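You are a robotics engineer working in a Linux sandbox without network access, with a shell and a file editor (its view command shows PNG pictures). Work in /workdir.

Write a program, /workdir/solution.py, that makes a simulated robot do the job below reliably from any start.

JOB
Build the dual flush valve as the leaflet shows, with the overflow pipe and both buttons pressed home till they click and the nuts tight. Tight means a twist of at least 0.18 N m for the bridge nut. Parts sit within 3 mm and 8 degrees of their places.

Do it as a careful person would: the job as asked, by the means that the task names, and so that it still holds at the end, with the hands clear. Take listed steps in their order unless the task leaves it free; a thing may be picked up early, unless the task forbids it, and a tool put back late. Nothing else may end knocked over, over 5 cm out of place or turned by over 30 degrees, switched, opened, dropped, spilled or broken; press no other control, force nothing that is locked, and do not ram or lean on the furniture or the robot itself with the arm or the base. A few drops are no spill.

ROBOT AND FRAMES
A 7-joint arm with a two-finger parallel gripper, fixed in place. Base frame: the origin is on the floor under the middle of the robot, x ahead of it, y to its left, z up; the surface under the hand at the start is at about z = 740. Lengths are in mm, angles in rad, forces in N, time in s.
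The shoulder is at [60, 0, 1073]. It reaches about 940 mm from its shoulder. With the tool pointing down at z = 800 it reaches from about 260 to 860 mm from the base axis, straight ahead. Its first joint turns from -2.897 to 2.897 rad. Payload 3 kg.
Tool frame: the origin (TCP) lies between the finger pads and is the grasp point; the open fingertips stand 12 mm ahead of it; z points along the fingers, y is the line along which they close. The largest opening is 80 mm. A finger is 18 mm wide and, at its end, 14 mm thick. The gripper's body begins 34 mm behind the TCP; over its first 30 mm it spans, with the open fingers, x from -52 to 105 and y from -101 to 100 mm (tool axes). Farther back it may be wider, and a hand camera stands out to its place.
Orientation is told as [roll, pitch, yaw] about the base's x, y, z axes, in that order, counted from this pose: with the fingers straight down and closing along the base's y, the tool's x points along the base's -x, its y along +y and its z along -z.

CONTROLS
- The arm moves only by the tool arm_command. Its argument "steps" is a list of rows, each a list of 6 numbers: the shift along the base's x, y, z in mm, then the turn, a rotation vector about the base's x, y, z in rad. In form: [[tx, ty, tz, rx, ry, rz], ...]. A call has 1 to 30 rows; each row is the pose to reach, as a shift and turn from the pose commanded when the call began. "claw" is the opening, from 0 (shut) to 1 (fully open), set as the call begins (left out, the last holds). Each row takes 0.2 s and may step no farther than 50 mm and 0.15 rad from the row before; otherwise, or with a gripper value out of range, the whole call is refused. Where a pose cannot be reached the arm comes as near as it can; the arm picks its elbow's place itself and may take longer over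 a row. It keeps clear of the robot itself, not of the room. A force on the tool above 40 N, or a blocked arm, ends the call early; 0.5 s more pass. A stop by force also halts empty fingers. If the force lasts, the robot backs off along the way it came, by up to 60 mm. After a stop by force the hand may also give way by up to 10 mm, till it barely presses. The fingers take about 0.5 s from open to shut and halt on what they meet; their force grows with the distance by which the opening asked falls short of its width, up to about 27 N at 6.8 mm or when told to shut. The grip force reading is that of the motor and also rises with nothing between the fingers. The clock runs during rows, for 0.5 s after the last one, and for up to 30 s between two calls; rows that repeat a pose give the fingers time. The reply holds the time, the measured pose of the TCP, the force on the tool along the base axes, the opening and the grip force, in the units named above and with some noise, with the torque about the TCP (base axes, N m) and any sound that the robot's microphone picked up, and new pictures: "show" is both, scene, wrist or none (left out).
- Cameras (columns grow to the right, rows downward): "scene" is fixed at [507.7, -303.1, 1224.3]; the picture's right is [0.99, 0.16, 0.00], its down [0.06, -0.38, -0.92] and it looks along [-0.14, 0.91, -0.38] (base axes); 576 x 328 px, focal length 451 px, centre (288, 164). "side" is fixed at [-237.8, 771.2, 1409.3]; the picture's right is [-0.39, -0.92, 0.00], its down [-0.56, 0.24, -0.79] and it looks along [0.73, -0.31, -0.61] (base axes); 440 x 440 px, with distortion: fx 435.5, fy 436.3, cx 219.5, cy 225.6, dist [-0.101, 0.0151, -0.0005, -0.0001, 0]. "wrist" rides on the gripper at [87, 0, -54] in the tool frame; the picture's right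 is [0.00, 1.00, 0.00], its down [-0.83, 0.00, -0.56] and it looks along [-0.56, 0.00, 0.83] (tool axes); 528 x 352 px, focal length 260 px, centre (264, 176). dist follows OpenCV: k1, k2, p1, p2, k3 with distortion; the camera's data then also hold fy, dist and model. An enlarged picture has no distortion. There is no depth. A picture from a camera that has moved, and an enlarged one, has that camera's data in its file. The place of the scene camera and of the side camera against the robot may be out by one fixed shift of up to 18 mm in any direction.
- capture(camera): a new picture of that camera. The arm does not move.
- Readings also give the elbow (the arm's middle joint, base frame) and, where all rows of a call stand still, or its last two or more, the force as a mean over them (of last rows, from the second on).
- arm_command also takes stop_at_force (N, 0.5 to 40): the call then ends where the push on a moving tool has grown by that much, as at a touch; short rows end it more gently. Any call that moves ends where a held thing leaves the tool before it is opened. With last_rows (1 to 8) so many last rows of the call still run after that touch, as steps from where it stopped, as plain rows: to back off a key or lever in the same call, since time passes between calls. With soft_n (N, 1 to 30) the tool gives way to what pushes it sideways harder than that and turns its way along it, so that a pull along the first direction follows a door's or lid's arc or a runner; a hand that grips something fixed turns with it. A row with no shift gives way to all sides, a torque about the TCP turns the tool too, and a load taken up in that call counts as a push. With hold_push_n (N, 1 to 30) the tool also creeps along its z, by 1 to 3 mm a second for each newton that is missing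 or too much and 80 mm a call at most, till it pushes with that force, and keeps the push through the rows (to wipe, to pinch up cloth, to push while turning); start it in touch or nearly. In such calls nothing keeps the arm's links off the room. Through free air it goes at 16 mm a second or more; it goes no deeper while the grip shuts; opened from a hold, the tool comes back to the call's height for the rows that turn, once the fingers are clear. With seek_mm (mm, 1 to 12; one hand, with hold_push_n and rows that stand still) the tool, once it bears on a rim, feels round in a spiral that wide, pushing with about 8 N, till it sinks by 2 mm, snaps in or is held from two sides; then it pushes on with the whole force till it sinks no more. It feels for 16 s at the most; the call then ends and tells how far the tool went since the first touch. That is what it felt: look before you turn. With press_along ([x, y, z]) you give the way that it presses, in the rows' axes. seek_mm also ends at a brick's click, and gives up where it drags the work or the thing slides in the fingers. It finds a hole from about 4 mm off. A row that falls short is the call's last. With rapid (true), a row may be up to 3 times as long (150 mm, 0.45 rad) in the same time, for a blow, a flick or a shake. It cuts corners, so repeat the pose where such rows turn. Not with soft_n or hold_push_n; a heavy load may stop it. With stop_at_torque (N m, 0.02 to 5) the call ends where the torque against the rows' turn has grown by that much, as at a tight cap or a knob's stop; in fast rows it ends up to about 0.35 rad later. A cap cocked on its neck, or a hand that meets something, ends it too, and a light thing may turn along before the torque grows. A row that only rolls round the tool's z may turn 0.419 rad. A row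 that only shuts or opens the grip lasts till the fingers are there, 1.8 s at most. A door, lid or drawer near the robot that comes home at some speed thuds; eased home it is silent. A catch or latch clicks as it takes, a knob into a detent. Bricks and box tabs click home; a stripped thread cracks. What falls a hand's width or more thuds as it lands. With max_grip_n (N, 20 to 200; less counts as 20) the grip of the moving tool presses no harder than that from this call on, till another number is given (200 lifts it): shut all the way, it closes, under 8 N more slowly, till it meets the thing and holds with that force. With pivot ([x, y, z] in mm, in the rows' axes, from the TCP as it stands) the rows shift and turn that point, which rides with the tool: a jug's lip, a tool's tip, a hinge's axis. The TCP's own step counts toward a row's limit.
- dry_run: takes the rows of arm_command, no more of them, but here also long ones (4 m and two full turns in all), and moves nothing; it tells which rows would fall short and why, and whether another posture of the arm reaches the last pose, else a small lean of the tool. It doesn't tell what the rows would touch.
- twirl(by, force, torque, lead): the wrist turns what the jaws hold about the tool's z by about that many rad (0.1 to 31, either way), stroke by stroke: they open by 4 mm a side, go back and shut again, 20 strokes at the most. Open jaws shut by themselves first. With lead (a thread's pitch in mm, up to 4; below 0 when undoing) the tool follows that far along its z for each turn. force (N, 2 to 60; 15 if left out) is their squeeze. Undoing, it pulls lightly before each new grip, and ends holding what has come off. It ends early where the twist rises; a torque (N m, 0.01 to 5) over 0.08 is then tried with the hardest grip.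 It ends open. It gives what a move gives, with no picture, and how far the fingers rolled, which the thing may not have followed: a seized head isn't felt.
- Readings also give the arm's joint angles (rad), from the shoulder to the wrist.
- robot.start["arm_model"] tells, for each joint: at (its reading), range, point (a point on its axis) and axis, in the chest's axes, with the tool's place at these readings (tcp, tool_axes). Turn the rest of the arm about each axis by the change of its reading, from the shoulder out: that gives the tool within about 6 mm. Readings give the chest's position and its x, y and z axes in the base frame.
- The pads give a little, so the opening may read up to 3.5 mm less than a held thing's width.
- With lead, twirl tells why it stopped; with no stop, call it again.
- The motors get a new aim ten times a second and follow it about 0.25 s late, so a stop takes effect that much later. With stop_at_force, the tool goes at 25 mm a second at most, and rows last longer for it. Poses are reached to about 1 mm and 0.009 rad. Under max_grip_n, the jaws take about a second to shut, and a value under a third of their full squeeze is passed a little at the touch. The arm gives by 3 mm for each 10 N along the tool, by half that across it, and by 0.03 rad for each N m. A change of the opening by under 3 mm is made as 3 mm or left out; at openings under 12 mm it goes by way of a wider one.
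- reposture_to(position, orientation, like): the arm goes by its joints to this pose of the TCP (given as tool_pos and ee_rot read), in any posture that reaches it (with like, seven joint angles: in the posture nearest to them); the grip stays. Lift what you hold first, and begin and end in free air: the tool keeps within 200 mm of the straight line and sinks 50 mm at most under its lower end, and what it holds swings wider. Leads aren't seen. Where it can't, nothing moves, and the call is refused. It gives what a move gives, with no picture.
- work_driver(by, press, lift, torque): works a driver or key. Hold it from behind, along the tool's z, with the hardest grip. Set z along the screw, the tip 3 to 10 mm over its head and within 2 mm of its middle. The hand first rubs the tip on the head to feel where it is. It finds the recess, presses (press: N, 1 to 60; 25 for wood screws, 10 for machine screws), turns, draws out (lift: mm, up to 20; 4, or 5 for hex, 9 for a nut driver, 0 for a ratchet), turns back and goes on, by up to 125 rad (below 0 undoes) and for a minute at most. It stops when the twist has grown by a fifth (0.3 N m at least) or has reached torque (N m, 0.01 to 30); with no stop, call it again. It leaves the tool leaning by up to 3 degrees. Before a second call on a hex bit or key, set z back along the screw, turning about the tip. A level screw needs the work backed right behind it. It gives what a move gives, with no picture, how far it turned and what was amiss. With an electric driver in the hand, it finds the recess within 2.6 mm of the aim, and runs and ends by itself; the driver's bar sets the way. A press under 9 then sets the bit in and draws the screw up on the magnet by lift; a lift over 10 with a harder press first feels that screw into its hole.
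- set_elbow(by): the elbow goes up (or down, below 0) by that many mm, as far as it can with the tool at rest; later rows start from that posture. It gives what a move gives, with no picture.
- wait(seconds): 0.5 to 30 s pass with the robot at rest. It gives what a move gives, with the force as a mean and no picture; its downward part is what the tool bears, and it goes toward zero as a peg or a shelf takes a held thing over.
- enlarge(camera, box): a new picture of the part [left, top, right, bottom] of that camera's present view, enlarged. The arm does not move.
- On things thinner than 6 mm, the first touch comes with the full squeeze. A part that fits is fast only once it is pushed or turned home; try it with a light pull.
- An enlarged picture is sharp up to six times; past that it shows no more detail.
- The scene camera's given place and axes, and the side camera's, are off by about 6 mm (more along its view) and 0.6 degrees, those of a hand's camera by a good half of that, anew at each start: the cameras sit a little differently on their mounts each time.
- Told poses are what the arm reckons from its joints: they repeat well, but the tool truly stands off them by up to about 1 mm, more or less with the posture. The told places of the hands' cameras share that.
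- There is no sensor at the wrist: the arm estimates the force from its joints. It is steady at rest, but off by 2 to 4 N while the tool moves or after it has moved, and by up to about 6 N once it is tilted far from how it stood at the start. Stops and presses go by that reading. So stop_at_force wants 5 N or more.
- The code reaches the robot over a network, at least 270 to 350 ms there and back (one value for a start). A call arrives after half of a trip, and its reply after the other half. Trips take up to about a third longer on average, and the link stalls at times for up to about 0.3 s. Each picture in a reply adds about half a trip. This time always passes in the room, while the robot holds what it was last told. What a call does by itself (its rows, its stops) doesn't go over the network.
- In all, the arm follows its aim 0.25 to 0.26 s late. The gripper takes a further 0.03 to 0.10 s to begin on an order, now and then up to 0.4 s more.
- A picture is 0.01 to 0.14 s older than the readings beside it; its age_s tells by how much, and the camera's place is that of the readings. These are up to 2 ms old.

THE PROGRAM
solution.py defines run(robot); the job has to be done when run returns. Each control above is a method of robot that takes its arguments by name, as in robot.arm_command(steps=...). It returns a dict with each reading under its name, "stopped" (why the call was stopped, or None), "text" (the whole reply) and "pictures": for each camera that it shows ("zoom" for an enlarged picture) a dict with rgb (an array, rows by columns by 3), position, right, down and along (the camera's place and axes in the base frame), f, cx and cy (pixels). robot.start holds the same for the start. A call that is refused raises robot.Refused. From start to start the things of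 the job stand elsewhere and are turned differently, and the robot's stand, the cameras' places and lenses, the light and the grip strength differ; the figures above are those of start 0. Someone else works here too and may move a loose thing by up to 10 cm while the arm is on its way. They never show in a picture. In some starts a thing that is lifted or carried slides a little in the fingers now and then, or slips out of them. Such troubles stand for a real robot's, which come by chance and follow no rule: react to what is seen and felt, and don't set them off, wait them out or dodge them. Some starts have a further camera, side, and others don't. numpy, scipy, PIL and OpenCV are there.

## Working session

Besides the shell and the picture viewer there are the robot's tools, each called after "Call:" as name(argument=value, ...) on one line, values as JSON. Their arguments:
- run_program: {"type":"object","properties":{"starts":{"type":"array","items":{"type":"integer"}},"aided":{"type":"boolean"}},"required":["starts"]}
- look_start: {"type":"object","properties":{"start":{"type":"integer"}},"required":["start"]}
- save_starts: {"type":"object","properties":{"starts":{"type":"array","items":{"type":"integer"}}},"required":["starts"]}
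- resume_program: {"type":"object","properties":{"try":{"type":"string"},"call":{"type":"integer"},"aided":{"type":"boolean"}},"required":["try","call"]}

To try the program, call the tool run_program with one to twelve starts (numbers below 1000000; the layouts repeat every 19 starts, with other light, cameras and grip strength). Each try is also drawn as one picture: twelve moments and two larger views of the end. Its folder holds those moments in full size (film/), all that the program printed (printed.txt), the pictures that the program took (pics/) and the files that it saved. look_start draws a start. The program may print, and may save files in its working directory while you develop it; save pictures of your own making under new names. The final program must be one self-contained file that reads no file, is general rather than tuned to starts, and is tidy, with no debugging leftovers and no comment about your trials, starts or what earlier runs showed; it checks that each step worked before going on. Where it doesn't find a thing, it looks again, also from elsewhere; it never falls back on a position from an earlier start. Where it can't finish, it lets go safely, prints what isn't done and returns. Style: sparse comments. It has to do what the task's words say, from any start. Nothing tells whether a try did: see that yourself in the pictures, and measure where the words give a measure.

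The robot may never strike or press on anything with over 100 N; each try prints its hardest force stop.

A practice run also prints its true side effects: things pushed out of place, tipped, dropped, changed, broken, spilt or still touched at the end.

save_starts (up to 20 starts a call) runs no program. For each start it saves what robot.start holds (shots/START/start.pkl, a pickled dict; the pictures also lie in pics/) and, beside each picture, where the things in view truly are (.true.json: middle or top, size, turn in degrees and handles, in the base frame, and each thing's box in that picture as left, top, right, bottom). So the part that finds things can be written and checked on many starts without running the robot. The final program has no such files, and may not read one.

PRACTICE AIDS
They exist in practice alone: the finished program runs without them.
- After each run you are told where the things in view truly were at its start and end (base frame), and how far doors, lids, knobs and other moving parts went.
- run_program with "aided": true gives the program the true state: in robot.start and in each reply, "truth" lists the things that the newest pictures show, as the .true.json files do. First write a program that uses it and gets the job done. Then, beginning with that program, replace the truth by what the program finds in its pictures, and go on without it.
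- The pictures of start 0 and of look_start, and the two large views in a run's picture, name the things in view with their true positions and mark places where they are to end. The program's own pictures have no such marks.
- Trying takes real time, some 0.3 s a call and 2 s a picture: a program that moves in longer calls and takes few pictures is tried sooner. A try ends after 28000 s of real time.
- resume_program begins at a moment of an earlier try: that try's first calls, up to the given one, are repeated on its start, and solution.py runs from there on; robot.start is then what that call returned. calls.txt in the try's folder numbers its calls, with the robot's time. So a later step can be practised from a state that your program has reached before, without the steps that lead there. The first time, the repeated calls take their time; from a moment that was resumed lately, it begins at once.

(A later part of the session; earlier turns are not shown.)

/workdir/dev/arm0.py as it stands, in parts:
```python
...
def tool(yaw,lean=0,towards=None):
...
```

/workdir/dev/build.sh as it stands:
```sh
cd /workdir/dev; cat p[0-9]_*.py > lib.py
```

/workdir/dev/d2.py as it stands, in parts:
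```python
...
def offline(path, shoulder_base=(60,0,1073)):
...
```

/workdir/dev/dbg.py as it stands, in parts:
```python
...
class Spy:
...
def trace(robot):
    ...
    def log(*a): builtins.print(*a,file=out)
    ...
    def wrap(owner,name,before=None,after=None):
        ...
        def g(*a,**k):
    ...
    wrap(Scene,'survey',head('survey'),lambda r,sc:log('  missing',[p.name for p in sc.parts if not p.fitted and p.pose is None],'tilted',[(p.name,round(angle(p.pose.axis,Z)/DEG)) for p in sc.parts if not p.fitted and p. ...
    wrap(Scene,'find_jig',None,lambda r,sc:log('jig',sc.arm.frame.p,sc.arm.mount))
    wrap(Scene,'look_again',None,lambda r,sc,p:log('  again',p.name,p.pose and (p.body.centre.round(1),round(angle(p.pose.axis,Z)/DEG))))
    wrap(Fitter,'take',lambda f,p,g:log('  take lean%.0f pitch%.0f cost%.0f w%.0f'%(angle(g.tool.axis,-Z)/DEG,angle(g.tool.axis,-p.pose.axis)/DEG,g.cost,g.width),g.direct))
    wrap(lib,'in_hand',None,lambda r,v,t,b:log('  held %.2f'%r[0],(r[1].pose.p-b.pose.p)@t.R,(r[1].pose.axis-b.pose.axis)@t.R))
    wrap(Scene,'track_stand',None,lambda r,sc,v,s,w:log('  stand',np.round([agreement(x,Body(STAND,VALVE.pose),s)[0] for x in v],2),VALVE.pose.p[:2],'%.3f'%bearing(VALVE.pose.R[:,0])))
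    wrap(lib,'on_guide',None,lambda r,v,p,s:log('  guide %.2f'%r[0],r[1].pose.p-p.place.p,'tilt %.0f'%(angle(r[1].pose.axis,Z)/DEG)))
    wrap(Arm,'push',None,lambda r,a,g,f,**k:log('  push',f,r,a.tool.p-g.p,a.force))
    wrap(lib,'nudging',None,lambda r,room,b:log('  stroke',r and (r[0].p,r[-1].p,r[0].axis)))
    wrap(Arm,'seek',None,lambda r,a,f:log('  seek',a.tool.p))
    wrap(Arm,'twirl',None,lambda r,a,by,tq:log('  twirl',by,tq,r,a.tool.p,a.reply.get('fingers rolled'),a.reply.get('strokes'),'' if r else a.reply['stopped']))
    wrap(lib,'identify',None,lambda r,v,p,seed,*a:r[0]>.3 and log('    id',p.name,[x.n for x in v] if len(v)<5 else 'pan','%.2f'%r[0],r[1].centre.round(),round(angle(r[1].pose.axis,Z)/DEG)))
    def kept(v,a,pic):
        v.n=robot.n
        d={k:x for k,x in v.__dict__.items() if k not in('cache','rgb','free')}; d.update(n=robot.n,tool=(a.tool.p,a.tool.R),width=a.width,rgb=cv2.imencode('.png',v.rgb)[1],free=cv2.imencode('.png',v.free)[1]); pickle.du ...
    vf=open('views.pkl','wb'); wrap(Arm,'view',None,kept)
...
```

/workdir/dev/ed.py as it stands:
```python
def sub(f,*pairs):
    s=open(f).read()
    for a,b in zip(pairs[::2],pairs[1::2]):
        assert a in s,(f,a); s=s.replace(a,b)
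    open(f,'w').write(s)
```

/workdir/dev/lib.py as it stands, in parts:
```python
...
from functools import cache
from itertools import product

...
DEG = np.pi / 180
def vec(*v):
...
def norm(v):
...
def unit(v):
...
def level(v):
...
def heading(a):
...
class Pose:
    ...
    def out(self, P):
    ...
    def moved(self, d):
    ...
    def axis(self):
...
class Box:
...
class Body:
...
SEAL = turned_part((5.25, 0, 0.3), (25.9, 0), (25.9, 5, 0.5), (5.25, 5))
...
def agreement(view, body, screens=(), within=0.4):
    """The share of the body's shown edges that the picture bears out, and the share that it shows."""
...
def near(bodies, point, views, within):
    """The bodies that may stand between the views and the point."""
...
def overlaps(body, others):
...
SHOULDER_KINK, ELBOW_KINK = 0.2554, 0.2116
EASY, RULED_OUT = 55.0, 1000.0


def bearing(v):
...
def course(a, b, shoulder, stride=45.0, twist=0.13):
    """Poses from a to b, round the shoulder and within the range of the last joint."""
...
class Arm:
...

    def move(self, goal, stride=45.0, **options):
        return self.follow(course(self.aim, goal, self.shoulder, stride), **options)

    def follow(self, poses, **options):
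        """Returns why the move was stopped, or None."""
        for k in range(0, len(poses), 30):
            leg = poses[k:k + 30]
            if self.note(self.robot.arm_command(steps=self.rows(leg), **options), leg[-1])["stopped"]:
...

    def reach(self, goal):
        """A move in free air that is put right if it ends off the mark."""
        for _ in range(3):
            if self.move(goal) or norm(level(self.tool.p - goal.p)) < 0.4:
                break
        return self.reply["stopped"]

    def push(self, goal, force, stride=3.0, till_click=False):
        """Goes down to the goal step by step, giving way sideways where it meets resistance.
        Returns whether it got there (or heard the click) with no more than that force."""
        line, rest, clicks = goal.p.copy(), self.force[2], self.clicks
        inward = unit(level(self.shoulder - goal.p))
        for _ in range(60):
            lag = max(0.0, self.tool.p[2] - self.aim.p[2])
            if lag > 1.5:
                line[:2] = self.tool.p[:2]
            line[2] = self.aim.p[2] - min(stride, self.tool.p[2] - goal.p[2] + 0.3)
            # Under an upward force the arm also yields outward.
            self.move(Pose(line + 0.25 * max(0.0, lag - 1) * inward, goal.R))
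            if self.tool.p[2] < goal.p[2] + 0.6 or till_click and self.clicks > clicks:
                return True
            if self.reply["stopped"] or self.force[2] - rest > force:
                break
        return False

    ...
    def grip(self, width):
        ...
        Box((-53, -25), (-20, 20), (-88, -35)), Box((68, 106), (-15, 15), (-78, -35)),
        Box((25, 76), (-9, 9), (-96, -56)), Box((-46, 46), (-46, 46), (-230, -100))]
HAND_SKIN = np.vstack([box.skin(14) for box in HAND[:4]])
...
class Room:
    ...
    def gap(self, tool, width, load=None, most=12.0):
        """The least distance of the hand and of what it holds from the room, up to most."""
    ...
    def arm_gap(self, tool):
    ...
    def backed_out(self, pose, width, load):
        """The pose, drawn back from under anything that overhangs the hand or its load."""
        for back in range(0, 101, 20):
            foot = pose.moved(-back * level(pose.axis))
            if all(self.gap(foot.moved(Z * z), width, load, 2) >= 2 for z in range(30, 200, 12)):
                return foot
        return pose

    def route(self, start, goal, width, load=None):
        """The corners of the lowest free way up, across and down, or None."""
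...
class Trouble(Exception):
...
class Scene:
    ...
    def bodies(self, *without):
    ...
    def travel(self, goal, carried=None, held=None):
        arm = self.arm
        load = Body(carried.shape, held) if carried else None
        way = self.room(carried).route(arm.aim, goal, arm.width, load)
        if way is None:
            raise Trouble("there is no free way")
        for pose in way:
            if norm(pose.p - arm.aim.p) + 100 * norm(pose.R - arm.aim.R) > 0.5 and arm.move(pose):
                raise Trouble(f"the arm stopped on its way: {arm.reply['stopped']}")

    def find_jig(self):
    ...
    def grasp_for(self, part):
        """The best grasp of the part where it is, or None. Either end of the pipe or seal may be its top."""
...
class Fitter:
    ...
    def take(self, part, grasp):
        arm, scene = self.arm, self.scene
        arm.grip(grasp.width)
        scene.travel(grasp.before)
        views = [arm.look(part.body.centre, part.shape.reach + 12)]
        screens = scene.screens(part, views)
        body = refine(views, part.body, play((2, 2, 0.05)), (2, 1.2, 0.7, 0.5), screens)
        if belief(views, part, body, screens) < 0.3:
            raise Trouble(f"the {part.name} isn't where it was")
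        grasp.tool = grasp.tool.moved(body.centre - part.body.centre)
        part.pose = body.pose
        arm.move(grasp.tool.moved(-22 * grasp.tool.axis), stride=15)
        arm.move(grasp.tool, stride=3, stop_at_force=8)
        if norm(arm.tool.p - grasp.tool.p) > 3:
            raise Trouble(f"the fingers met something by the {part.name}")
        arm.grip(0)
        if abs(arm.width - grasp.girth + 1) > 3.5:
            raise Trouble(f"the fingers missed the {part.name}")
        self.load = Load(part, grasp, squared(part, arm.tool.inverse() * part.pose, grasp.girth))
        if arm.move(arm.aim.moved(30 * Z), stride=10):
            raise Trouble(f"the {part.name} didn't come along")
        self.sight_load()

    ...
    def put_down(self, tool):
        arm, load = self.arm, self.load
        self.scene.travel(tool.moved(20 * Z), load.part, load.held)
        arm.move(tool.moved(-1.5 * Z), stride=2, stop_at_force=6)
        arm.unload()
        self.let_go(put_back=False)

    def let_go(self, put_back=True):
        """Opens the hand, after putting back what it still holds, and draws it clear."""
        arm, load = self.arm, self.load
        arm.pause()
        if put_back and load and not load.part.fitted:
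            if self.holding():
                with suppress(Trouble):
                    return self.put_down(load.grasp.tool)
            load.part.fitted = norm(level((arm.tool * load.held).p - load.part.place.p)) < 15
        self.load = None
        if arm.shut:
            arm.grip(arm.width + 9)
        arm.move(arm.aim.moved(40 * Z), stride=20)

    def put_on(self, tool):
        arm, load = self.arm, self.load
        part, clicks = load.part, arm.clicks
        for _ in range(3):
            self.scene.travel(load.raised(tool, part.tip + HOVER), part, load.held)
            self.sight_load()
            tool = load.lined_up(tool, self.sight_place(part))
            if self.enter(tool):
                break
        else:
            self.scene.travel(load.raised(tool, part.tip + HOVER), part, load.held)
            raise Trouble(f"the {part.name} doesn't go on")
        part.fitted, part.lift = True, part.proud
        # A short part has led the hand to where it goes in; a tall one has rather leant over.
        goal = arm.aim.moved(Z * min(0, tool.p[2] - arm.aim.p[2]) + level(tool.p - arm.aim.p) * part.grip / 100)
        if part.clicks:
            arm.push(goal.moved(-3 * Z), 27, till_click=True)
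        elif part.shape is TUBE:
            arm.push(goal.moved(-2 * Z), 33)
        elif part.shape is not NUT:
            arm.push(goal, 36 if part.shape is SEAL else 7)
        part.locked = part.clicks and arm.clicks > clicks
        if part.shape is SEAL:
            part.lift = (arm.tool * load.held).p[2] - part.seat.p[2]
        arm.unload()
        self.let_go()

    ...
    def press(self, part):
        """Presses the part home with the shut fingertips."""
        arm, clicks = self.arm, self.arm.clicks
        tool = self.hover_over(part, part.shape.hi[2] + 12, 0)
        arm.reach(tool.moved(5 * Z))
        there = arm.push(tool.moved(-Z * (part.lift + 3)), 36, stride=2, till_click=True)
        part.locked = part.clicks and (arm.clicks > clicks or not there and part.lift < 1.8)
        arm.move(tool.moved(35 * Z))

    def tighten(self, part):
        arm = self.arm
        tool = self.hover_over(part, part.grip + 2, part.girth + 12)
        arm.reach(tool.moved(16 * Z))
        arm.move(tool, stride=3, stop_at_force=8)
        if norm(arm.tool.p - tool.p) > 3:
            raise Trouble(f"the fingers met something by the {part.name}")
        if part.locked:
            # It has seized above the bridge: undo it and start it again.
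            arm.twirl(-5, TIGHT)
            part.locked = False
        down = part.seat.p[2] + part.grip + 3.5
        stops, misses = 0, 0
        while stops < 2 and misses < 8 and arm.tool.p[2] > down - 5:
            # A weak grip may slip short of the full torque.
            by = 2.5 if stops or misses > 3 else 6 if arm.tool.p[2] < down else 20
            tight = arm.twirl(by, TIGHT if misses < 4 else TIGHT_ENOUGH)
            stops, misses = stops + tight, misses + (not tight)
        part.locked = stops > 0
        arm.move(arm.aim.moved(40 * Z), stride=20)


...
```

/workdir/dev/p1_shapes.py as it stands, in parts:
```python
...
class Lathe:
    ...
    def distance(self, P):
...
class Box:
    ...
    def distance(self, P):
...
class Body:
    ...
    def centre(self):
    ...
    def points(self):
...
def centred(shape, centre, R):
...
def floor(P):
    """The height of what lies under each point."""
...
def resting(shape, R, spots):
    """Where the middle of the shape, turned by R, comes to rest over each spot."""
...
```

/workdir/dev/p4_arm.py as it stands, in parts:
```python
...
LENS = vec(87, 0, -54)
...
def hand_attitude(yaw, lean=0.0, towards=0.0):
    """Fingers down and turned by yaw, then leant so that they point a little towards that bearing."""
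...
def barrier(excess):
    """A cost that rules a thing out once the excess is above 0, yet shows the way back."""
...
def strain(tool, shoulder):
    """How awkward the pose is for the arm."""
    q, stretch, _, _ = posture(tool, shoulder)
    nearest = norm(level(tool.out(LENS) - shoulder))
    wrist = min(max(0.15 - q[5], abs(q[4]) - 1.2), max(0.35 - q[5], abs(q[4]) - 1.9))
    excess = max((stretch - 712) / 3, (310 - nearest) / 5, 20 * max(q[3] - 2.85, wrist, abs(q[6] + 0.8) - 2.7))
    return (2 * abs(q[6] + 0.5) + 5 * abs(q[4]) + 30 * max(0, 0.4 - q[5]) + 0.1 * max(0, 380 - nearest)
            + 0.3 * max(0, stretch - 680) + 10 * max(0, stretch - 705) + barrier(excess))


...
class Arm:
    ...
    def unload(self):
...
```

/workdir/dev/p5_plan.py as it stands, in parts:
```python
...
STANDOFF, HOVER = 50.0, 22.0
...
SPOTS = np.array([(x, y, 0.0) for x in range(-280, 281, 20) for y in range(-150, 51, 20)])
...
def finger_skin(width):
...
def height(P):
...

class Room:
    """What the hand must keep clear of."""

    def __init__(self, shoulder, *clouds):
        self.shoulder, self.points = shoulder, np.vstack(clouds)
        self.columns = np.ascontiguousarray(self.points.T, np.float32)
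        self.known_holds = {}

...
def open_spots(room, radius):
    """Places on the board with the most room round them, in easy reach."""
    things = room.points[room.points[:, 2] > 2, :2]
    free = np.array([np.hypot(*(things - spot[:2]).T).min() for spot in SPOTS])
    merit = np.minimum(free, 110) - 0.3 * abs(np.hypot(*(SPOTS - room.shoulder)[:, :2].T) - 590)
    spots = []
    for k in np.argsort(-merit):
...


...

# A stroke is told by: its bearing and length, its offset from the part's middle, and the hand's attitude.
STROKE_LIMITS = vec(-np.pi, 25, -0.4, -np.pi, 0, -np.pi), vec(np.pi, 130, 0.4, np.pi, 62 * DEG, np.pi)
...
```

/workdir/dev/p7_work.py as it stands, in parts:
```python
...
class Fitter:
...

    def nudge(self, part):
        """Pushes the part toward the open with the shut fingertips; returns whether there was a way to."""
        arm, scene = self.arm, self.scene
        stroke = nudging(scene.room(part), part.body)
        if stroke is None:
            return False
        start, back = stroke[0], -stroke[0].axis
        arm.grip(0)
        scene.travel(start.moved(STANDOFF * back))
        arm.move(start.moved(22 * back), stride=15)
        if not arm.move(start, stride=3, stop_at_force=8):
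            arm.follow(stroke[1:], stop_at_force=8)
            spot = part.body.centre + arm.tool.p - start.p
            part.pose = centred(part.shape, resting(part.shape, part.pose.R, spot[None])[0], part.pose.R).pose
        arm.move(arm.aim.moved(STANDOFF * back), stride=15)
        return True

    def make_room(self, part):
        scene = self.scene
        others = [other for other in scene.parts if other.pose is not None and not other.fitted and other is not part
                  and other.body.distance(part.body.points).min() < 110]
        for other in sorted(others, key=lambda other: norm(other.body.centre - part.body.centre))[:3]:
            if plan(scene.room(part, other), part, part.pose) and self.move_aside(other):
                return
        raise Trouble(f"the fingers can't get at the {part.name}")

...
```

```bash
cd /workdir/dev; cp lib.py ../solution_backup_v3.py; cat > /tmp/e1.py <<'EOF'
import sys; sys.path.insert(0,'/workdir/dev')
from ed import sub
sub('p0_head.py','from itertools import product','from itertools import groupby, product, takewhile')
sub('p4_arm.py',
'''    def move(self, goal, stride=45.0, **options):
        return self.follow(course(self.aim, goal, self.shoulder, stride), **options)

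    def follow(self, poses, **options):
        """Returns why the move was stopped, or None."""
        for k in range(0, len(poses), 30):
''','''    def move(self, goal, stride=45.0, twist=0.13, **options):
        """Returns why the move was stopped, or None."""
        poses = course(self.aim, goal, self.shoulder, stride, twist)
        for k in range(0, len(poses), 30):
''',
'''    def reach(self, goal):
        """A move in free air that is put right if it ends off the mark."""
        for _ in range(3):
            if self.move(goal) or norm(level(self.tool.p - goal.p)) < 0.4:
                break
        return self.reply["stopped"]
''','''    def creep(self, goal, force=12, stride=4.0):
        """A slow move that ends at a touch."""
        return self.move(goal, stride, 0.04, stop_at_force=force)

    def reach(self, goal):
        """A slow move that is put right if it ends off the mark."""
        for _ in range(3):
            if self.creep(goal) or norm(level(self.tool.p - goal.p)) < 0.4:
                break
''',
'''            line[2] = self.aim.p[2] - min(stride, self.tool.p[2] - goal.p[2] + 0.3)
''','''            safe = max(0.6, YIELD * (MOST_PUSH - self.force[2] + rest))
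            line[2] = self.aim.p[2] - min(stride, safe, self.tool.p[2] - goal.p[2] + 0.3)
''',
'''EASY, RULED_OUT = 55.0, 1000.0
''','''EASY, RULED_OUT = 55.0, 1000.0
YIELD, MOST_PUSH = 0.28, 36.0
''')
sub('p5_plan.py',
'''Box((25, 76), (-9, 9), (-96, -56)), Box((-46, 46), (-46, 46), (-230, -100))]''',
'''Box((25, 76), (-9, 9), (-96, -56)), Box((-46, 46), (-46, 46), (-230, -100)),
        Box((-36, 36), (-102, 102), (-170, -100))]''',
'''        for back in range(0, 101, 20):
            foot = pose.moved(-back * level(pose.axis))
            if all(self.gap(foot.moved(Z * z), width, load, 2) >= 2 for z in range(30, 200, 12)):
                return foot
        return pose
''','''        def clearance(foot, heights=range(30, 200, 6)):
            return min(self.gap(foot.moved(Z * z), width, load, 8) for z in heights) // 2

        if clearance(pose) >= 4:
            return pose
        feet = (pose.moved(-back * level(pose.axis)) for back in range(10, 121, 10))
        return max([pose, *takewhile(lambda foot: clearance(foot, (0, 10, 20)) > 0, feet)], key=clearance)
''')
sub('p6_job.py',
'''        arm = self.arm
        load = Body(carried.shape, held) if carried else None
        way = self.room(carried).route(arm.aim, goal, arm.width, load)
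        if way is None:
            raise Trouble("there is no free way")
        for pose in way:
            if norm(pose.p - arm.aim.p) + 100 * norm(pose.R - arm.aim.R) > 0.5 and arm.move(pose):
                raise Trouble(f"the arm stopped on its way: {arm.reply['stopped']}")
''','''        """Goes to the goal, feeling its way wherever something is near."""
        arm, room = self.arm, self.room(carried)
        load = Body(carried.shape, held) if carried else None
        way = room.route(arm.aim, goal, arm.width, load)
        if way is None:
            raise Trouble("there is no free way")

        def tight(pose):
            return room.gap(pose, arm.width, load) < 10 or room.arm_gap(pose) < 10

        for corner in way:
            if norm(corner.p - arm.aim.p) + 100 * norm(corner.R - arm.aim.R) < 0.5:
                continue
            for slow, (*_, end) in groupby(course(arm.aim, corner, arm.shoulder, 5, 0.03), tight):
                if arm.creep(end) if slow else arm.move(end):
                    raise Trouble(f"the arm stopped on its way: {arm.reply['stopped']}")
''')
sub('p7_work.py',
'''        arm.move(grasp.tool.moved(-22 * grasp.tool.axis), stride=15)
        arm.move(grasp.tool, stride=3, stop_at_force=8)
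''','''        arm.creep(grasp.tool, 8, stride=3)
''',
'''        if arm.move(arm.aim.moved(30 * Z), stride=10):''','''        if arm.creep(arm.aim.moved(30 * Z), 25):''',
'''        arm.move(tool.moved(-1.5 * Z), stride=2, stop_at_force=6)''','''        arm.creep(tool.moved(-1.5 * Z), 6, stride=2)''',
'''            arm.grip(arm.width + 9)
        arm.move(arm.aim.moved(40 * Z), stride=20)
''','''            arm.grip(arm.width + 9)
        arm.creep(arm.aim.moved(40 * Z))
''',
'''        arm.move(tool, stride=3, stop_at_force=8)''','''        arm.creep(tool, 8, stride=3)''',
'''        part.locked = stops > 0
        arm.move(arm.aim.moved(40 * Z), stride=20)''','''        part.locked = stops > 0
        arm.creep(arm.aim.moved(40 * Z))''',
'''arm.push(tool.moved(-Z * (part.lift + 3)), 36, stride=2''','''arm.push(tool.moved(-Z * (part.lift + 3)), MOST_PUSH, stride=2''',
'''arm.push(goal, 36 if part.shape is SEAL else 7)''','''arm.push(goal, MOST_PUSH if part.shape is SEAL else 7)''')
EOF
python3 /tmp/e1.py; sh build.sh; time sh par.sh g0.py; grep -n "DRAG\|drag\|down\|free\|RESULT" ../runs/032_start0/log.txt
```

```text
 0 29s ltub:[l10 p10 g12 c42] rnut:[l10 p10 g5 c49] brod:[l20 p90 g5 c169 ax]>(197,-146 l0 t90)[l40 p50 g7 c47]
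 1 44s ltub:[l24 p116 g3 c214]>(244,-38 l26 t90)[l40 p58 g8 c111]>(220,-70 l48 t10)[l0 p0 g12 c19] vbri:[l5 p5 g12 c40] brod:[l5 p5 g12 c22] sbut:[l28 p56 g12 c122]>(-240,-150 l24 t32)[l0 p0 g12 c20]
 2 22s ltub:[l10 p10 g12 c43] lnut:[l21 p72 g12 c121]>(-220,-150 l48 t24)[l0 p0 g12 c20] sbut:[l0 p0 g3 c45] lbut:[l14 p42 g5 c127]>(180,-130 l27 t15)[l0 p0 g12 c20]
 3  5s sflo:[l5 p5 g9 c35] lnut:[l10 p10 g10 c41]
 4 29s grod:[l5 p5 g10 c26] brod:[l11 p84 g5 c132]>(-196,-124 l6 t90)[l40 p50 g9 c44]
 5 57s sflo:[l13 p10 g12 c44] grod:[l9 p99 g8 c111]>(180,-138 l9 t90)[l39 p51 g6 c47]>(166,-134 l39 t90)[l40 p50 g12 c44] sbut:[l10 p10 g8 c44]
 6 16s ltub:[l14 p14 g12 c52] lbut:[l8 p8 g6 c48]
 7  5s grod:[l5 p5 g12 c23] lbut:[l15 p15 g11 c55]
 8  5s rnut:[l10 p10 g10 c39] grod:[l5 p5 g7 c24]
 9 26s ltub:[l15 p15 g12 c54]>(280,10 l15 t0)[l0 p0 g12 c19] sflo:[l26 p0 g9 c51] rnut:[l0 p46 g12 c73]>(-220,-150 l46 t0)[l0 p0 g12 c20] grod:[l5 p5 g7 c26]
10  4s
11 30s vbri:[l35 p35 g5 c105]>(-140,-150 l35 t0)[l0 p0 g12 c21] rnut:[l21 p65 g4 c214]>(-140,-150 l45 t20)[l0 p0 g12 c19] lbut:[l5 p5 g8 c36]
12 32s brin:[l23 p0 g4 c61] lnut:[l3 p45 g12 c77]>(-160,-130 l45 t0)[l0 p0 g8 c19] brod:[l15 p15 g9 c27]
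13  9s brin:[l22 p0 g12 c46] vbri:[l0 p0 g8 c47]
14  5s rnut:[l5 p5 g5 c36]
15 12s lnut:[l10 p10 g6 c50] rnut:[l0 p50 g12 c83]>(-200,-130 l45 t5)[l0 p0 g12 c20]
16  6s rnut:[l5 p15 g11 c41] grod:[l10 p10 g8 c26]
17  5s lnut:[l15 p5 g12 c38]
18  8s grod:[l15 p15 g6 c33] sbut:[l18 p15 g12 c54]
26:DRAG ballast ring [-168.99 -100.53    5.42] [0. 0. 1.] 12.0
27:  free [0.07 1.91 0.3 ]
28:  down [ 0.44 -0.24  0.76] [ 1.2  -0.92  7.4 ]
29:  drag [18.26  0.29  0.76] [-4.53  0.15  4.4 ]
30:  drag [37.64  0.55  1.06] [-5.09  0.43  5.1 ]
33:  RESULT [40.  0.  0.] [37.41  0.09  0.04]
35:DRAG valve bridge [ 185.85 -166.21    6.06] [0. 0. 1.] 12.0
36:  free [-0.35  0.07  1.  ]
37:  down [ 0.39 -0.69  0.72] [-0.43 -1.55  6.4 ]
38:  drag [-18.98   0.47   0.62] [0.5  1.77 3.5 ]
39:  drag [-38.71   0.43   0.82] [ 4.59 -0.79 11.4 ]
42:  RESULT [-40.   0.   0.] [-38.77   1.04  -0.16]
45:DRAG left bridge nut [287.83 -52.29   7.55] [0. 0. 1.] 11.11086368560791
46:  free [-1.13  1.98 -0.7 ]
47:  down [0.49 0.69 0.62] [0.  2.4 2.6]
48:  drag [-13.88  -7.98   0.82] [4.67 4.23 6.3 ]
50:  drag [-16.71  -9.96   0.92] [-2.33  0.07 -0.1 ]
53:  RESULT [-34.64 -20.     0.  ] [-13.82  -7.34  -0.24]
55:DRAG large button [ 93.06 -83.13   7.3 ] [0. 0. 1.] 12.0
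56:  free [-0.35  1.06 -0.5 ]
57:  down [0.26 0.1  0.38] [ 0.07 -2.05  7.2 ]
58:  drag [-17.7    0.27   0.28] [ 6.36 -0.29  7.5 ]
59:  drag [-38.35   0.3    0.48] [ 8.06 -0.58  6.3 ]
62:  RESULT [-40.   0.   0.] [-25.18   2.61  -0.21]
real	3m13.600s
user	5m47.979s
sys	0m0.186s
```

```bash
cd /workdir/dev; cat > /tmp/e2.py <<'EOF'
import sys; sys.path.insert(0,'/workdir/dev')
from ed import sub
s=open('p5_plan.py').read()
i=s.index('# A stroke is told by')
s=s[:i]+'''# A stroke of the shut fingertips pushes a part from the side or drags it by its top.
# It is told by its bearing and length, its offset from the part's middle, and the hand's attitude.
STROKE_LIMITS = vec(-np.pi, 12, -0.4, -np.pi, 0, -np.pi), vec(np.pi, 130, 0.4, np.pi, 62 * DEG, np.pi)
STROKE_PLAY = vec(8 * DEG, 8, 0.1, 6 * DEG, 4 * DEG, 10 * DEG)


def nearest(P, point):
    return np.hypot(*(P - point)[:, :2].T).min(initial=np.inf)


def crowding(room, point):
    """The cost of a part's lying at the point."""
    z = room.points[:, 2]
    low, tall = (nearest(room.points[z > level_z], point) for level_z in (floor(point) + 2, 45))
    return max(0, 70 - low) + 2 * max(0, 80 - tall) + 2 * max(0, nearest(SPOTS, point) - 15)


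def pushing(room, body, R, d, offset, steps):
    """The tool's poses for a push, and a cost that rules it out if the fingers can't get behind the body."""
    own, tips = Room(room.shoulder, body.points), finger_skin(0)
    tool = Pose(body.centre + offset * np.cross(Z, d) - 8 * R[:, 2], R)
    for back in np.arange(8, body.shape.reach + 30, 4):
        start = tool.moved(-back * d)
        if own.gap(start.moved(Z * (2 - height(start.out(tips)))), 0, most=3) >= 3:
            break
    start = start.moved(Z * (2 - min(height(start.out(tips) + step) for step in steps)))
    gap = min(own.gap(start.moved(-s * start.axis), 0) for s in (0, 8, 20, STANDOFF))
    poses = [start] + [start.moved(step + 4 * d) for step in steps[1:]]
    return poses, barrier(own.gap(start.moved(10 * d), 0) + 2) + barrier(2 - gap)


def dragging(body, R, d, offset, steps):
    """The tool's poses for a drag, and a cost that rules it out if the ground isn't level."""
    tips = finger_skin(0) @ R.T
    toe = tips[tips[:, 2] < tips[:, 2].min() + 1].mean(0)
    top = level(body.centre + 0.3 * offset * d) + Z * body.points[:, 2].max()
    return [Pose(top - toe + step, R) for step in steps], 40 + barrier(np.ptp(floor(top + steps)))


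def judge_stroke(room, body, drag, stroke, enough):
    """The cost of that stroke, and the tool's poses along it."""
    way, length, offset, *attitude = stroke
    d, R, reach = heading(way), hand_attitude(*attitude), body.shape.reach
    steps = np.outer(np.linspace(0, length, int(length / 12) + 2), d)
    end = body.centre + steps[-1]
    cost = crowding(room, end) + 30 * abs(offset) + (0 if drag else 20 * abs(np.sin(2 * (way - attitude[0]))))
    cost += barrier(10 * abs(R[2, 1]) - 4.2) + barrier(nearest(SPOTS, end) - max(nearest(SPOTS, body.centre), 30))
    if cost >= enough:
        return np.inf, None
    things = room.points[(room.points[:, 2] > 2) & (np.abs(room.points - body.centre).max(1) < reach + length)]
    gaps = [body.distance(things - step).min(initial=1) for step in steps]
    cost += barrier(gaps[0] - min(gaps) - 1)
    if cost >= enough:
        return np.inf, None
    poses, more = (dragging(body, R, d, offset * reach, steps) if drag else
                   pushing(room, body, R, d, offset * reach, steps))
    in_and_out = [pose.moved(-s * pose.axis) for pose in (poses[0], poses[-1]) for s in (20, STANDOFF)]
    return cost + more + room.cost(poses + in_and_out, 0, 1.5, enough - cost - more), poses


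def best_stroke(room, body, drag):
    """The cost of the best stroke that brings the body toward the open, and the tool's poses along it."""
    chance, found = np.random.default_rng(0), []
    for stroke in chance.uniform(*STROKE_LIMITS, (3000, 6)):
        cost, poses = judge_stroke(room, body, drag, stroke, found[-1][0] if len(found) == 10 else np.inf)
        found = sorted(found + [(cost, poses, stroke)], key=lambda f: f[0])[:10]
    for size, k in product(np.linspace(1.5, 0.2, 200), range(10)):
        stroke = found[k][2] + size * STROKE_PLAY * chance.normal(size=6) * (chance.random(6) < 0.5)
        stroke[[1, 2, 4]] = stroke.clip(*STROKE_LIMITS)[[1, 2, 4]]
        found[k] = min(found[k], (*judge_stroke(room, body, drag, stroke, found[k][0]), stroke), key=lambda f: f[0])
    return min(found, key=lambda f: f[0])[:2]
'''
s=s.replace('''    things = room.points[room.points[:, 2] > 2, :2]
    free = np.array([np.hypot(*(things - spot[:2]).T).min() for spot in SPOTS])''','''    things = room.points[room.points[:, 2] > 2]
    free = np.array([nearest(things, spot) for spot in SPOTS])''')
s=s.replace('''def nearest(P, point):
    return np.hypot(*(P - point)[:, :2].T).min(initial=np.inf)


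''','').replace('''class Room:''','''def nearest(P, point):
    """The level distance of the nearest of the points."""
    return np.hypot(*(P - point)[:, :2].T).min(initial=np.inf)


class Room:''')
open('p5_plan.py','w').write(s)
sub('p4_arm.py','nearest = norm(level(tool.out(LENS)','lens_radius = norm(level(tool.out(LENS)','(310 - nearest)','(310 - lens_radius)','380 - nearest)','380 - lens_radius)')
s=open('p7_work.py').read()
i=s.index('    def nudge(self'); j=s.index('    def make_room')
s=s[:i]+'''    def nudge(self, part):
        """Pushes or drags the part toward the open with the shut fingertips; returns whether there was a way to."""
        arm, room, body = self.arm, self.scene.room(part), part.body
        flat = abs(body.pose.axis[2]) > 0.98 and part.shape.hi[2] < 30
        cost, poses, drag = min(((*best_stroke(room, body, drag), drag) for drag in {False, flat}), key=lambda s: s[0])
        if cost >= RULED_OUT:
            return False
        start, back = poses[0], -STANDOFF * poses[0].axis
        arm.grip(0)
        self.scene.travel(start.moved(back))
        if not arm.creep(start.moved(2 * drag * Z), 8, stride=3):
            if drag:
                arm.push(start.moved(-6 * Z), 6, stride=1)
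            shift = arm.aim.p - start.p
            for pose in poses[1:]:
                if arm.creep(pose.moved(shift), 14 if drag else 8):
                    break
            spot = body.centre + arm.tool.p - start.p
            part.pose = centred(part.shape, resting(part.shape, part.pose.R, spot[None])[0], part.pose.R).pose
        arm.unload()
        arm.creep(arm.aim.moved(back))
        return True

'''+s[j:]
open('p7_work.py','w').write(s)
sub('dbg.py',"wrap(lib,'nudging',None,lambda r,room,b:log('  stroke',r and (r[0].p,r[-1].p,r[0].axis)))","wrap(lib,'best_stroke',None,lambda r,room,b,d:log('  stroke',d,round(r[0]),r[1] and (r[1][0].p,r[1][-1].p,r[1][0].axis)))")
EOF
python3 /tmp/e2.py; sh build.sh; cat > g3.py <<'EOF'
from d2 import *
C=(('031_start102',315,2),('031_start103',721,6),('030_start76',1279,9),('030_start89',1183,7),('030_start82',192,0))
for run,st,k in [C[int(a)] for a in sys.argv[1:]]:
    sc=offline('/workdir/runs/%s/state%d.pkl'%(run,st)); p=sc.parts[k]; t0=time.time(); pose=p.pose
    print(run,p.name,p.body.centre,p.pose.axis,sc.arm.shoulder)
    for drag in {False,abs(pose.axis[2])>.98 and p.shape.hi[2]<30}:
        p.pose=pose; c,r=best_stroke(sc.room(p),p.body,drag)
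        print('  ',drag,round(c),r and (r[0].p,r[-1].p,r[0].axis,sc.room(p).gap(r[0],0)),round(time.time()-t0))
        if c<RULED_OUT:
            d=r[-1].p-r[0].p; b=Body(p.shape,p.pose.moved(d-4*unit(d)*(not drag))); p.pose=centred(p.shape,resting(p.shape,pose.R,b.centre[None])[0],pose.R).pose; g=sc.grasp_for(p); print('     then',p.body.centre,g and (g.cost,g.direct),round(time.time()-t0))
EOF
export OMP_NUM_THREADS=1; (python3 g3.py 0 2 4 > /tmp/a.txt 2>&1 & python3 g3.py 1 3 > /tmp/b.txt 2>&1; wait); cat /tmp/a.txt /tmp/b.txt
```

```text
031_start102 ballast ring [-43.86 -27.91  19.51] [0. 0. 1.] [  19.02 -637.75  324.64]
   False 1338 (array([ -7.81, -35.68,  31.88]), array([-23.68, -37.72,  31.88]), array([ 0.13,  0.19, -0.97]), -1.119326114654541) 37
   True 182 (array([-38.35, -36.03,  41.06]), array([-43.95, -60.39,  41.06]), array([ 0.55,  0.37, -0.75]), 6.6607584953308105) 58
     then [-49.46 -52.26  20.1 ] (np.float64(70.51167069129359), True) 66
030_start76 green push rod [111.46  41.73   8.03] [-0.74  0.68 -0.02] [ 110.75 -705.54  324.89]
   False 55 (array([94.35, 81.48, 16.17]), array([142.66, -35.39,  16.17]), array([-0.14,  0.04, -0.99]), 4.724709510803223) 39
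     then [158.24 -71.44   8.3 ] (np.float64(104.19140863678217), False) 56
030_start82 flush seal [-85.76  33.3   13.85] [-0.48 -0.01  0.88] [ 113.85 -704.45  324.41]
   False 169 (array([-106.39,   -9.25,   17.67]), array([-103.98,   17.4 ,   17.67]), array([ 0.26,  0.01, -0.97]), 7.253503799438477) 21
     then [-83.71  55.97  14.58] (np.float64(103.45297264365237), np.False_) 52
031_start103 valve bridge [ 39.96 -72.05   5.83] [0. 0. 1.] [ 113.06 -605.83  324.  ]
   False 1185 (array([128.69, -42.39,  16.55]), array([113.81, -48.27,  16.55]), array([-0.15, -0.09, -0.98]), 3.988656520843506) 48
   True 115 (array([ 50.3 , -74.83,  28.52]), array([-79.01, -88.22,  28.52]), array([ 0.35,  0.3 , -0.88]), 6.580879211425781) 98
     then [-89.34 -85.45   6.  ] (np.float64(54.21203634204464), True) 100
030_start89 left bridge nut [105.85  69.5    7.15] [ 0.02  0.02 -1.  ] [ 162.68 -656.    324.27]
   False 117 (array([103.98,  97.07,  17.85]), array([106.31,  81.24,  17.85]), array([-0.28,  0.02, -0.96]), 8.631171226501465) 24
     then [107.59  57.63   7.93] (np.float64(242.84496038068113), np.False_) 30
   True 126 (array([98.9 , 76.48, 27.7 ]), array([130.47,  74.51,  27.7 ]), array([-0.08,  0.04, -1.  ]), 5.375672817230225) 45
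     then [137.42  67.53   7.93] None 66
```

```bash
cd /workdir/dev; cat b1.py
```

```text
from d2 import *
import glob,re
RUNS=[r for r in sorted(glob.glob('/workdir/runs/027_*')+glob.glob('/workdir/runs/03[01]_*'))]
half=int(sys.argv[1]); seen=set()
for run in RUNS[half::2]:
    V=views_of(run); sc=None
    for l in open(run+'/log.txt'):
        m=re.match(r'== (bring|secure|survey).*#(\d+)',l)
        if m:
            try: sc=offline(run+'/state%s.pkl'%m[2])
            except FileNotFoundError: sc=None
        m=re.match(r'    id (.*) \[(\d+), (\d+)\] ([\d.]+) \[(.*)\] (\d+)',l)
        if not m or sc is None: continue
        p=[q for q in sc.parts if q.name==m[1]][0]; c=vec(*map(float,m[5].split())); key=(run,p.name,*np.round(c/15))
        if key in seen or (m[6]=='0' and float(m[4])>.6 and p.shape is not NUT): continue
        seen.add(key); views=[V[int(m[2])],V[int(m[3])]]; t0=time.time()
        if p.shape is BRIDGE: continue
        b,body=identify(views,p,centred(p.shape,c,np.eye(3)),[x for x in sc.bodies(p) if norm(x.centre-c)>10])
        print(run[-9:],m[2],p.name,'old',m[4],c,m[6],'new %.2f'%b,body.centre.round(),round(angle(body.pose.axis,Z)/DEG),'%.0fs'%(time.time()-t0),'<<<' if b<float(m[4])-.04 else '+++' if b>float(m[4])+.06 else '',flush=True)
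```

```bash
cd /workdir/dev
python3 - <<'EOF'
import sys; sys.path.insert(0,'.')
from ed import sub
sub('b1.py',"""        if p.shape is BRIDGE: continue
""","""        if p.shape is BRIDGE or (len(sys.argv)>2 and (p.shape is not NUT or norm(level(c))>125)): continue
""","'%.0fs'%(time.time()-t0),","'OVER' if overlaps(body,sc.bodies(p)) else '',np.round([agreement(v,body,sc.bodies(p)) for v in views],2).tolist(),")
EOF
export OMP_NUM_THREADS=1 OPENBLAS_NUM_THREADS=1; (timeout 560 python3 b1.py 0 n > /tmp/a.txt 2>&1 & timeout 560 python3 b1.py 1 n > /tmp/b.txt 2>&1; wait); cat /tmp/a.txt /tmp/b.txt
```

```text
_start105 696 right bridge nut old 0.67 [95.  4.  8.] 0 new 0.73 [95.  4.  8.] 0  [[0.74, 1.0], [0.79, 1.0]] 
_start107 817 left bridge nut old 0.65 [ -35. -109.    7.] 0 new 0.70 [ -35. -109.    8.] 0  [[0.69, 1.0], [0.78, 1.0]] 
_start107 994 right bridge nut old 0.36 [-51. -22.  22.] 0 new 0.66 [-52. -22.  23.] 12  [[0.7, 1.0], [0.75, 1.0]] +++
_start107 1001 right bridge nut old 0.44 [-53.  87.  10.] 108 new 0.43 [-55.  86.  16.] 80  [[0.68, 1.0], [0.27, 1.0]] 
_start107 1008 right bridge nut old 0.35 [-2. 87. 12.] 105 new 0.47 [ 9. 85. 13.] 79  [[0.75, 0.98], [0.29, 1.0]] +++
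_start107 1015 right bridge nut old 0.47 [-31.  85.  13.] 80 new 0.49 [-45.  85.  14.] 79  [[0.81, 0.98], [0.27, 1.0]] 
_start107 1023 right bridge nut old 0.45 [-0. 60. 25.] 23 new 0.51 [ 0. 59. 24.] 19 OVER [[0.44, 0.33], [0.8, 0.32]] 
_start107 1030 right bridge nut old 0.35 [43. 66. 29.] 109 new 0.35 [37. 66. 29.] 109  [[0.75, 1.0], [0.01, 1.0]] 
_start107 1091 right bridge nut old 0.32 [ 35. -66.  13.] 60 new 0.34 [ 46. -66.  13.] 60  [[0.17, 0.96], [0.58, 0.96]] 
_start107 1098 right bridge nut old 0.39 [34. 84. 14.] 80 new 0.40 [36. 84. 14.] 80  [[0.75, 0.98], [0.07, 0.71]] 
_start107 1112 right bridge nut old 0.37 [17. 86. 10.] 107 new 0.45 [27. 85. 14.] 78  [[0.72, 0.94], [0.29, 1.0]] +++
_start107 1213 right bridge nut old 0.44 [69. 84. 10.] 80 new 0.45 [66. 84. 11.] 81  [[0.69, 0.99], [0.31, 1.0]] 
_start107 1228 right bridge nut old 0.45 [-55.  86.   5.] 109 new 0.32 [-65.  87.  10.] 67  [[0.17, 0.93], [0.54, 0.92]] <<<
_start107 1319 right bridge nut old 0.44 [-42.  86.  15.] 80 new 0.45 [-44.  86.  15.] 80  [[0.7, 1.0], [0.3, 1.0]] 
_start107 1326 right bridge nut old 0.38 [63. 84. 13.] 81 new 0.41 [55. 84. 13.] 80  [[0.77, 0.96], [0.07, 0.69]] 
_start107 1335 right bridge nut old 0.46 [ 5. 84.  3.] 107 new 0.51 [ 9. 84.  3.] 107  [[0.38, 0.83], [0.72, 1.0]] 
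_start107 1349 right bridge nut old 0.44 [45. 83.  8.] 81 new 0.37 [59. 84. 11.] 97  [[0.06, 0.7], [0.69, 0.98]] <<<
_start107 1355 right bridge nut old 0.33 [15. 80. 29.] 78 new 0.36 [ 3. 72. 24.] 63 OVER [[0.16, 0.93], [0.77, 0.63]] 
_start107 1417 right bridge nut old 0.33 [54.  1. 29.] 90 new 0.34 [55.  1. 28.] 90 OVER [[0.63, 0.73], [0.17, 0.85]] 
_start107 1430 right bridge nut old 0.31 [-55. -54.  29.] 66 new 0.34 [-48. -65.  11.] 59  [[0.15, 0.97], [0.6, 0.98]] 
_start107 1438 right bridge nut old 0.39 [12. 86.  7.] 108 new 0.45 [20. 85. 14.] 79  [[0.66, 1.0], [0.33, 1.0]] 
_start107 1525 right bridge nut old 0.41 [-52.  82.  28.] 91 new 0.46 [-47.  82.  20.] 90  [[0.25, 1.0], [0.78, 1.0]] 
_start107 1542 right bridge nut old 0.32 [65. 65. 29.] 68 new 0.34 [65. 65. 29.] 68  [[0.71, 1.0], [0.05, 1.0]] 
_start107 1557 right bridge nut old 0.34 [-70.  86.  11.] 103 new 0.40 [-79.  82.  20.] 90  [[0.16, 1.0], [0.71, 1.0]] 
_start107 1734 right bridge nut old 0.32 [52.  2. 25.] 45 new 0.33 [49.  8. 30.] 90 OVER [[0.86, 0.57], [0.13, 0.82]] 
0_start91 866 left bridge nut old 0.66 [114.  26.   7.] 0 new 0.71 [114.  26.   7.] 0  [[0.75, 1.0], [0.74, 1.0]] 
_start100 684 left bridge nut old 0.50 [ 69. -42.  22.] 0 new 0.64 [ 68. -43.  21.] 3  [[0.68, 1.0], [0.74, 1.0]] +++
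_start100 693 left bridge nut old 0.30 [-58.  87.  24.] 113 new 0.33 [-54.  88.  23.] 64  [[0.05, 1.0], [0.73, 1.0]] 
_start100 721 left bridge nut old 0.34 [23. 17. 26.] 43 new 0.34 [11.  6. 22.] 0 OVER [[0.57, 0.05], [1.0, 0.04]] 
_start104 695 left bridge nut old 0.62 [117. -12.   8.] 178 new 0.62 [117. -12.   8.] 178  [[0.62, 1.0], [0.82, 1.0]] 
_start104 701 left bridge nut old 0.34 [ 57. -55.  28.] 65 new 0.37 [ 57. -64.  11.] 62  [[0.25, 0.94], [0.58, 0.95]] 
_start104 707 left bridge nut old 0.35 [117. -12.   4.] 30 new 0.62 [117. -12.   7.] 178  [[0.67, 1.0], [0.78, 1.0]] +++
_start104 714 left bridge nut old 0.31 [-65.  86.  13.] 105 new 0.34 [-64.  86.  12.] 105  [[0.68, 1.0], [0.01, 0.79]] 
_start104 808 left bridge nut old 0.46 [-43.  86.  15.] 76 new 0.43 [-48.  87.  17.] 76  [[0.09, 0.61], [0.77, 1.0]] 
_start104 839 left bridge nut old 0.33 [ 5. 72. 27.] 74 new 0.54 [ 5. 59. 24.] 24 OVER [[0.8, 0.42], [0.46, 0.38]] +++
_start104 1106 left bridge nut old 0.37 [ 4. 61. 26.] 90 new 0.46 [ 4. 55. 21.] 27 OVER [[0.61, 0.28], [0.57, 0.27]] +++
_start104 1114 left bridge nut old 0.36 [61. 85. 14.] 78 new 0.35 [59. 85. 14.] 78  [[0.66, 0.99], [0.0, 0.68]] 
_start104 1203 left bridge nut old 0.37 [ 5. 86. 14.] 76 new 0.45 [17. 85. 11.] 76  [[0.8, 1.0], [0.1, 0.63]] +++
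_start104 1289 left bridge nut old 0.32 [ 53. -65.  12.] 62 new 0.40 [ 58. -63.   9.] 62  [[0.31, 0.93], [0.57, 0.92]] +++
_start104 1315 left bridge nut old 0.42 [18.  1. 29.] 87 new 0.51 [16.  0. 28.] 57 OVER [[0.93, 0.2], [0.36, 0.14]] +++
_start104 1404 left bridge nut old 0.34 [-46.  87.  26.] 71 new 0.35 [-59.  86.  13.] 105  [[0.67, 1.0], [0.0, 0.7]] 
_start104 1413 left bridge nut old 0.30 [68. 83. 29.] 89 new 0.32 [70. 83. 29.] 89  [[0.08, 1.0], [0.7, 1.0]] 
_start104 1489 left bridge nut old 0.31 [-62.  88.  25.] 114 new 0.41 [-64.  86.  11.] 86  [[0.27, 1.0], [0.63, 1.0]] +++
_start104 1684 left bridge nut old 0.42 [ 8. 61. 28.] 29 new 0.47 [ 4. 55. 21.] 33 OVER [[0.46, 0.28], [0.72, 0.3]] 
_start106 878 left bridge nut old 0.35 [-62.  86.  14.] 74 new 0.32 [-68.  86.  14.] 106  [[0.64, 1.0], [0.0, 0.79]] 
_start106 1063 left bridge nut old 0.33 [54. 72. 30.] 108 new 0.35 [54. 72. 30.] 108  [[0.69, 1.0], [0.09, 1.0]] 
_start106 1093 left bridge nut old 0.30 [-52.   0.  27.] 90 new 0.32 [-55.   0.  28.] 90 OVER [[0.57, 0.77], [0.16, 0.81]] 
_start106 1191 left bridge nut old 0.41 [-11.  71.  27.] 107 new 0.55 [ 5. 59. 24.] 24 OVER [[0.81, 0.39], [0.5, 0.35]] +++
_start106 1255 left bridge nut old 0.34 [-46.  85.  13.] 74 new 0.35 [-58.  85.  12.] 74  [[0.65, 0.99], [0.04, 0.65]] 
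_start106 1365 left bridge nut old 0.35 [ 58. -65.  12.] 62 new 0.34 [ 65. -65.  13.] 61  [[0.27, 1.0], [0.49, 1.0]] 
_start106 1486 left bridge nut old 0.64 [-15.   3.  27.] 54 new 0.29 [-28.  -9.  29.] 108 OVER [[0.03, 0.49], [0.49, 0.9]] <<<
_start106 1771 left bridge nut old 0.54 [ 0. 60. 25.] 25 new 0.42 [ 2. 57. 22.] 21 OVER [[0.8, 0.26], [0.28, 0.27]] <<<
_start106 1854 left bridge nut old 0.34 [72. 85. 12.] 76 new 0.32 [60. 72. 29.] 108  [[0.64, 0.99], [0.06, 1.0]] 
```

```bash
cd /workdir/dev; awk 'length>120{print FILENAME": "FNR": "length}' p[0-9]_*.py; python3 -m pyflakes lib.py 2>&1 | head; python3 - <<'EOF'
import ast,re,collections
s=open('lib.py').read(); t=ast.parse(s)
names=collections.Counter(re.findall(r'[A-Za-z_]\w*',s))
for n in ast.walk(t):
    if isinstance(n,(ast.FunctionDef,ast.ClassDef)) and names[n.name]<2: print('unused def',n.name)
    if isinstance(n,ast.Name) and isinstance(n.ctx,ast.Store) and names[n.id]<2: print('unused name',n.id,n.lineno)
    if isinstance(n,ast.Attribute) and isinstance(n.ctx,ast.Store) and names[n.attr]<2: print('unused attr',n.attr,n.lineno)
for f in ast.walk(t):
    if isinstance(f,ast.FunctionDef):
        st={n.id for n in ast.walk(f) if isinstance(n,ast.Name) and isinstance(n.ctx,ast.Store)}|{a.arg for a in f.args.args}
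        ld={n.id for n in ast.walk(f) if isinstance(n,ast.Name) and isinstance(n.ctx,ast.Load)}
        u=st-ld-{'_','self'}
        if u: print(f.name,u)
EOF
grep -n "^# ---" -B3 -A2 lib.py | head -80
```

```text
p5_plan.py: 174: 141
p5_plan.py: 317: 121
python3.13: No module named pyflakes
unused def run
unused def __mul__
edges {'eye'}
skin {'gap'}
survey {'score'}
90-    return Pose(vec(x, y, z), turn(Z * yaw))
91-
92-
93:# ---------------------------------------------------------------- shapes
94-
95-class Lathe:
--
408-    P = P[P[:, 2] < P[:, 2].min() + 12]
409-    P = P[np.argsort(P[:, 2])][::1 + len(P) // 40]
410-    return np.c_[spots[:, :2], (floor(P + spots[:, None]) - P[:, 2]).max(1)]
411:# ---------------------------------------------------------------- vision
412-
413-BINS = 8
--
664-    return dict(tiles[0], rgb=rgb)
665-
666-
667:# ---------------------------------------------------------------- finding the parts
668-
669-# Log red/green, blue/green and brightness against the board's: the middle and the spread.
--
863-    return best
864-
865-
866:# ---------------------------------------------------------------- the arm
867-
868-DOWNWARD = np.diag([-1.0, 1, -1])
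--
1069-    return Pose(point - R @ (LENS + distance * LENS_AXES[2]), R)
1070-
1071-
1072:# ---------------------------------------------------------------- planning
1073-
1074-HAND = [Box((-25, 25), (-102, 102), (-64, -34)), Box((-32, 32), (-102, 102), (-100, -64)),
--
1463-    return min(found, key=lambda f: f[0])[:2]
1464-
1465-
1466:# ---------------------------------------------------------------- the job
1467-
1468-TABLE_HEIGHT = 740.0
```

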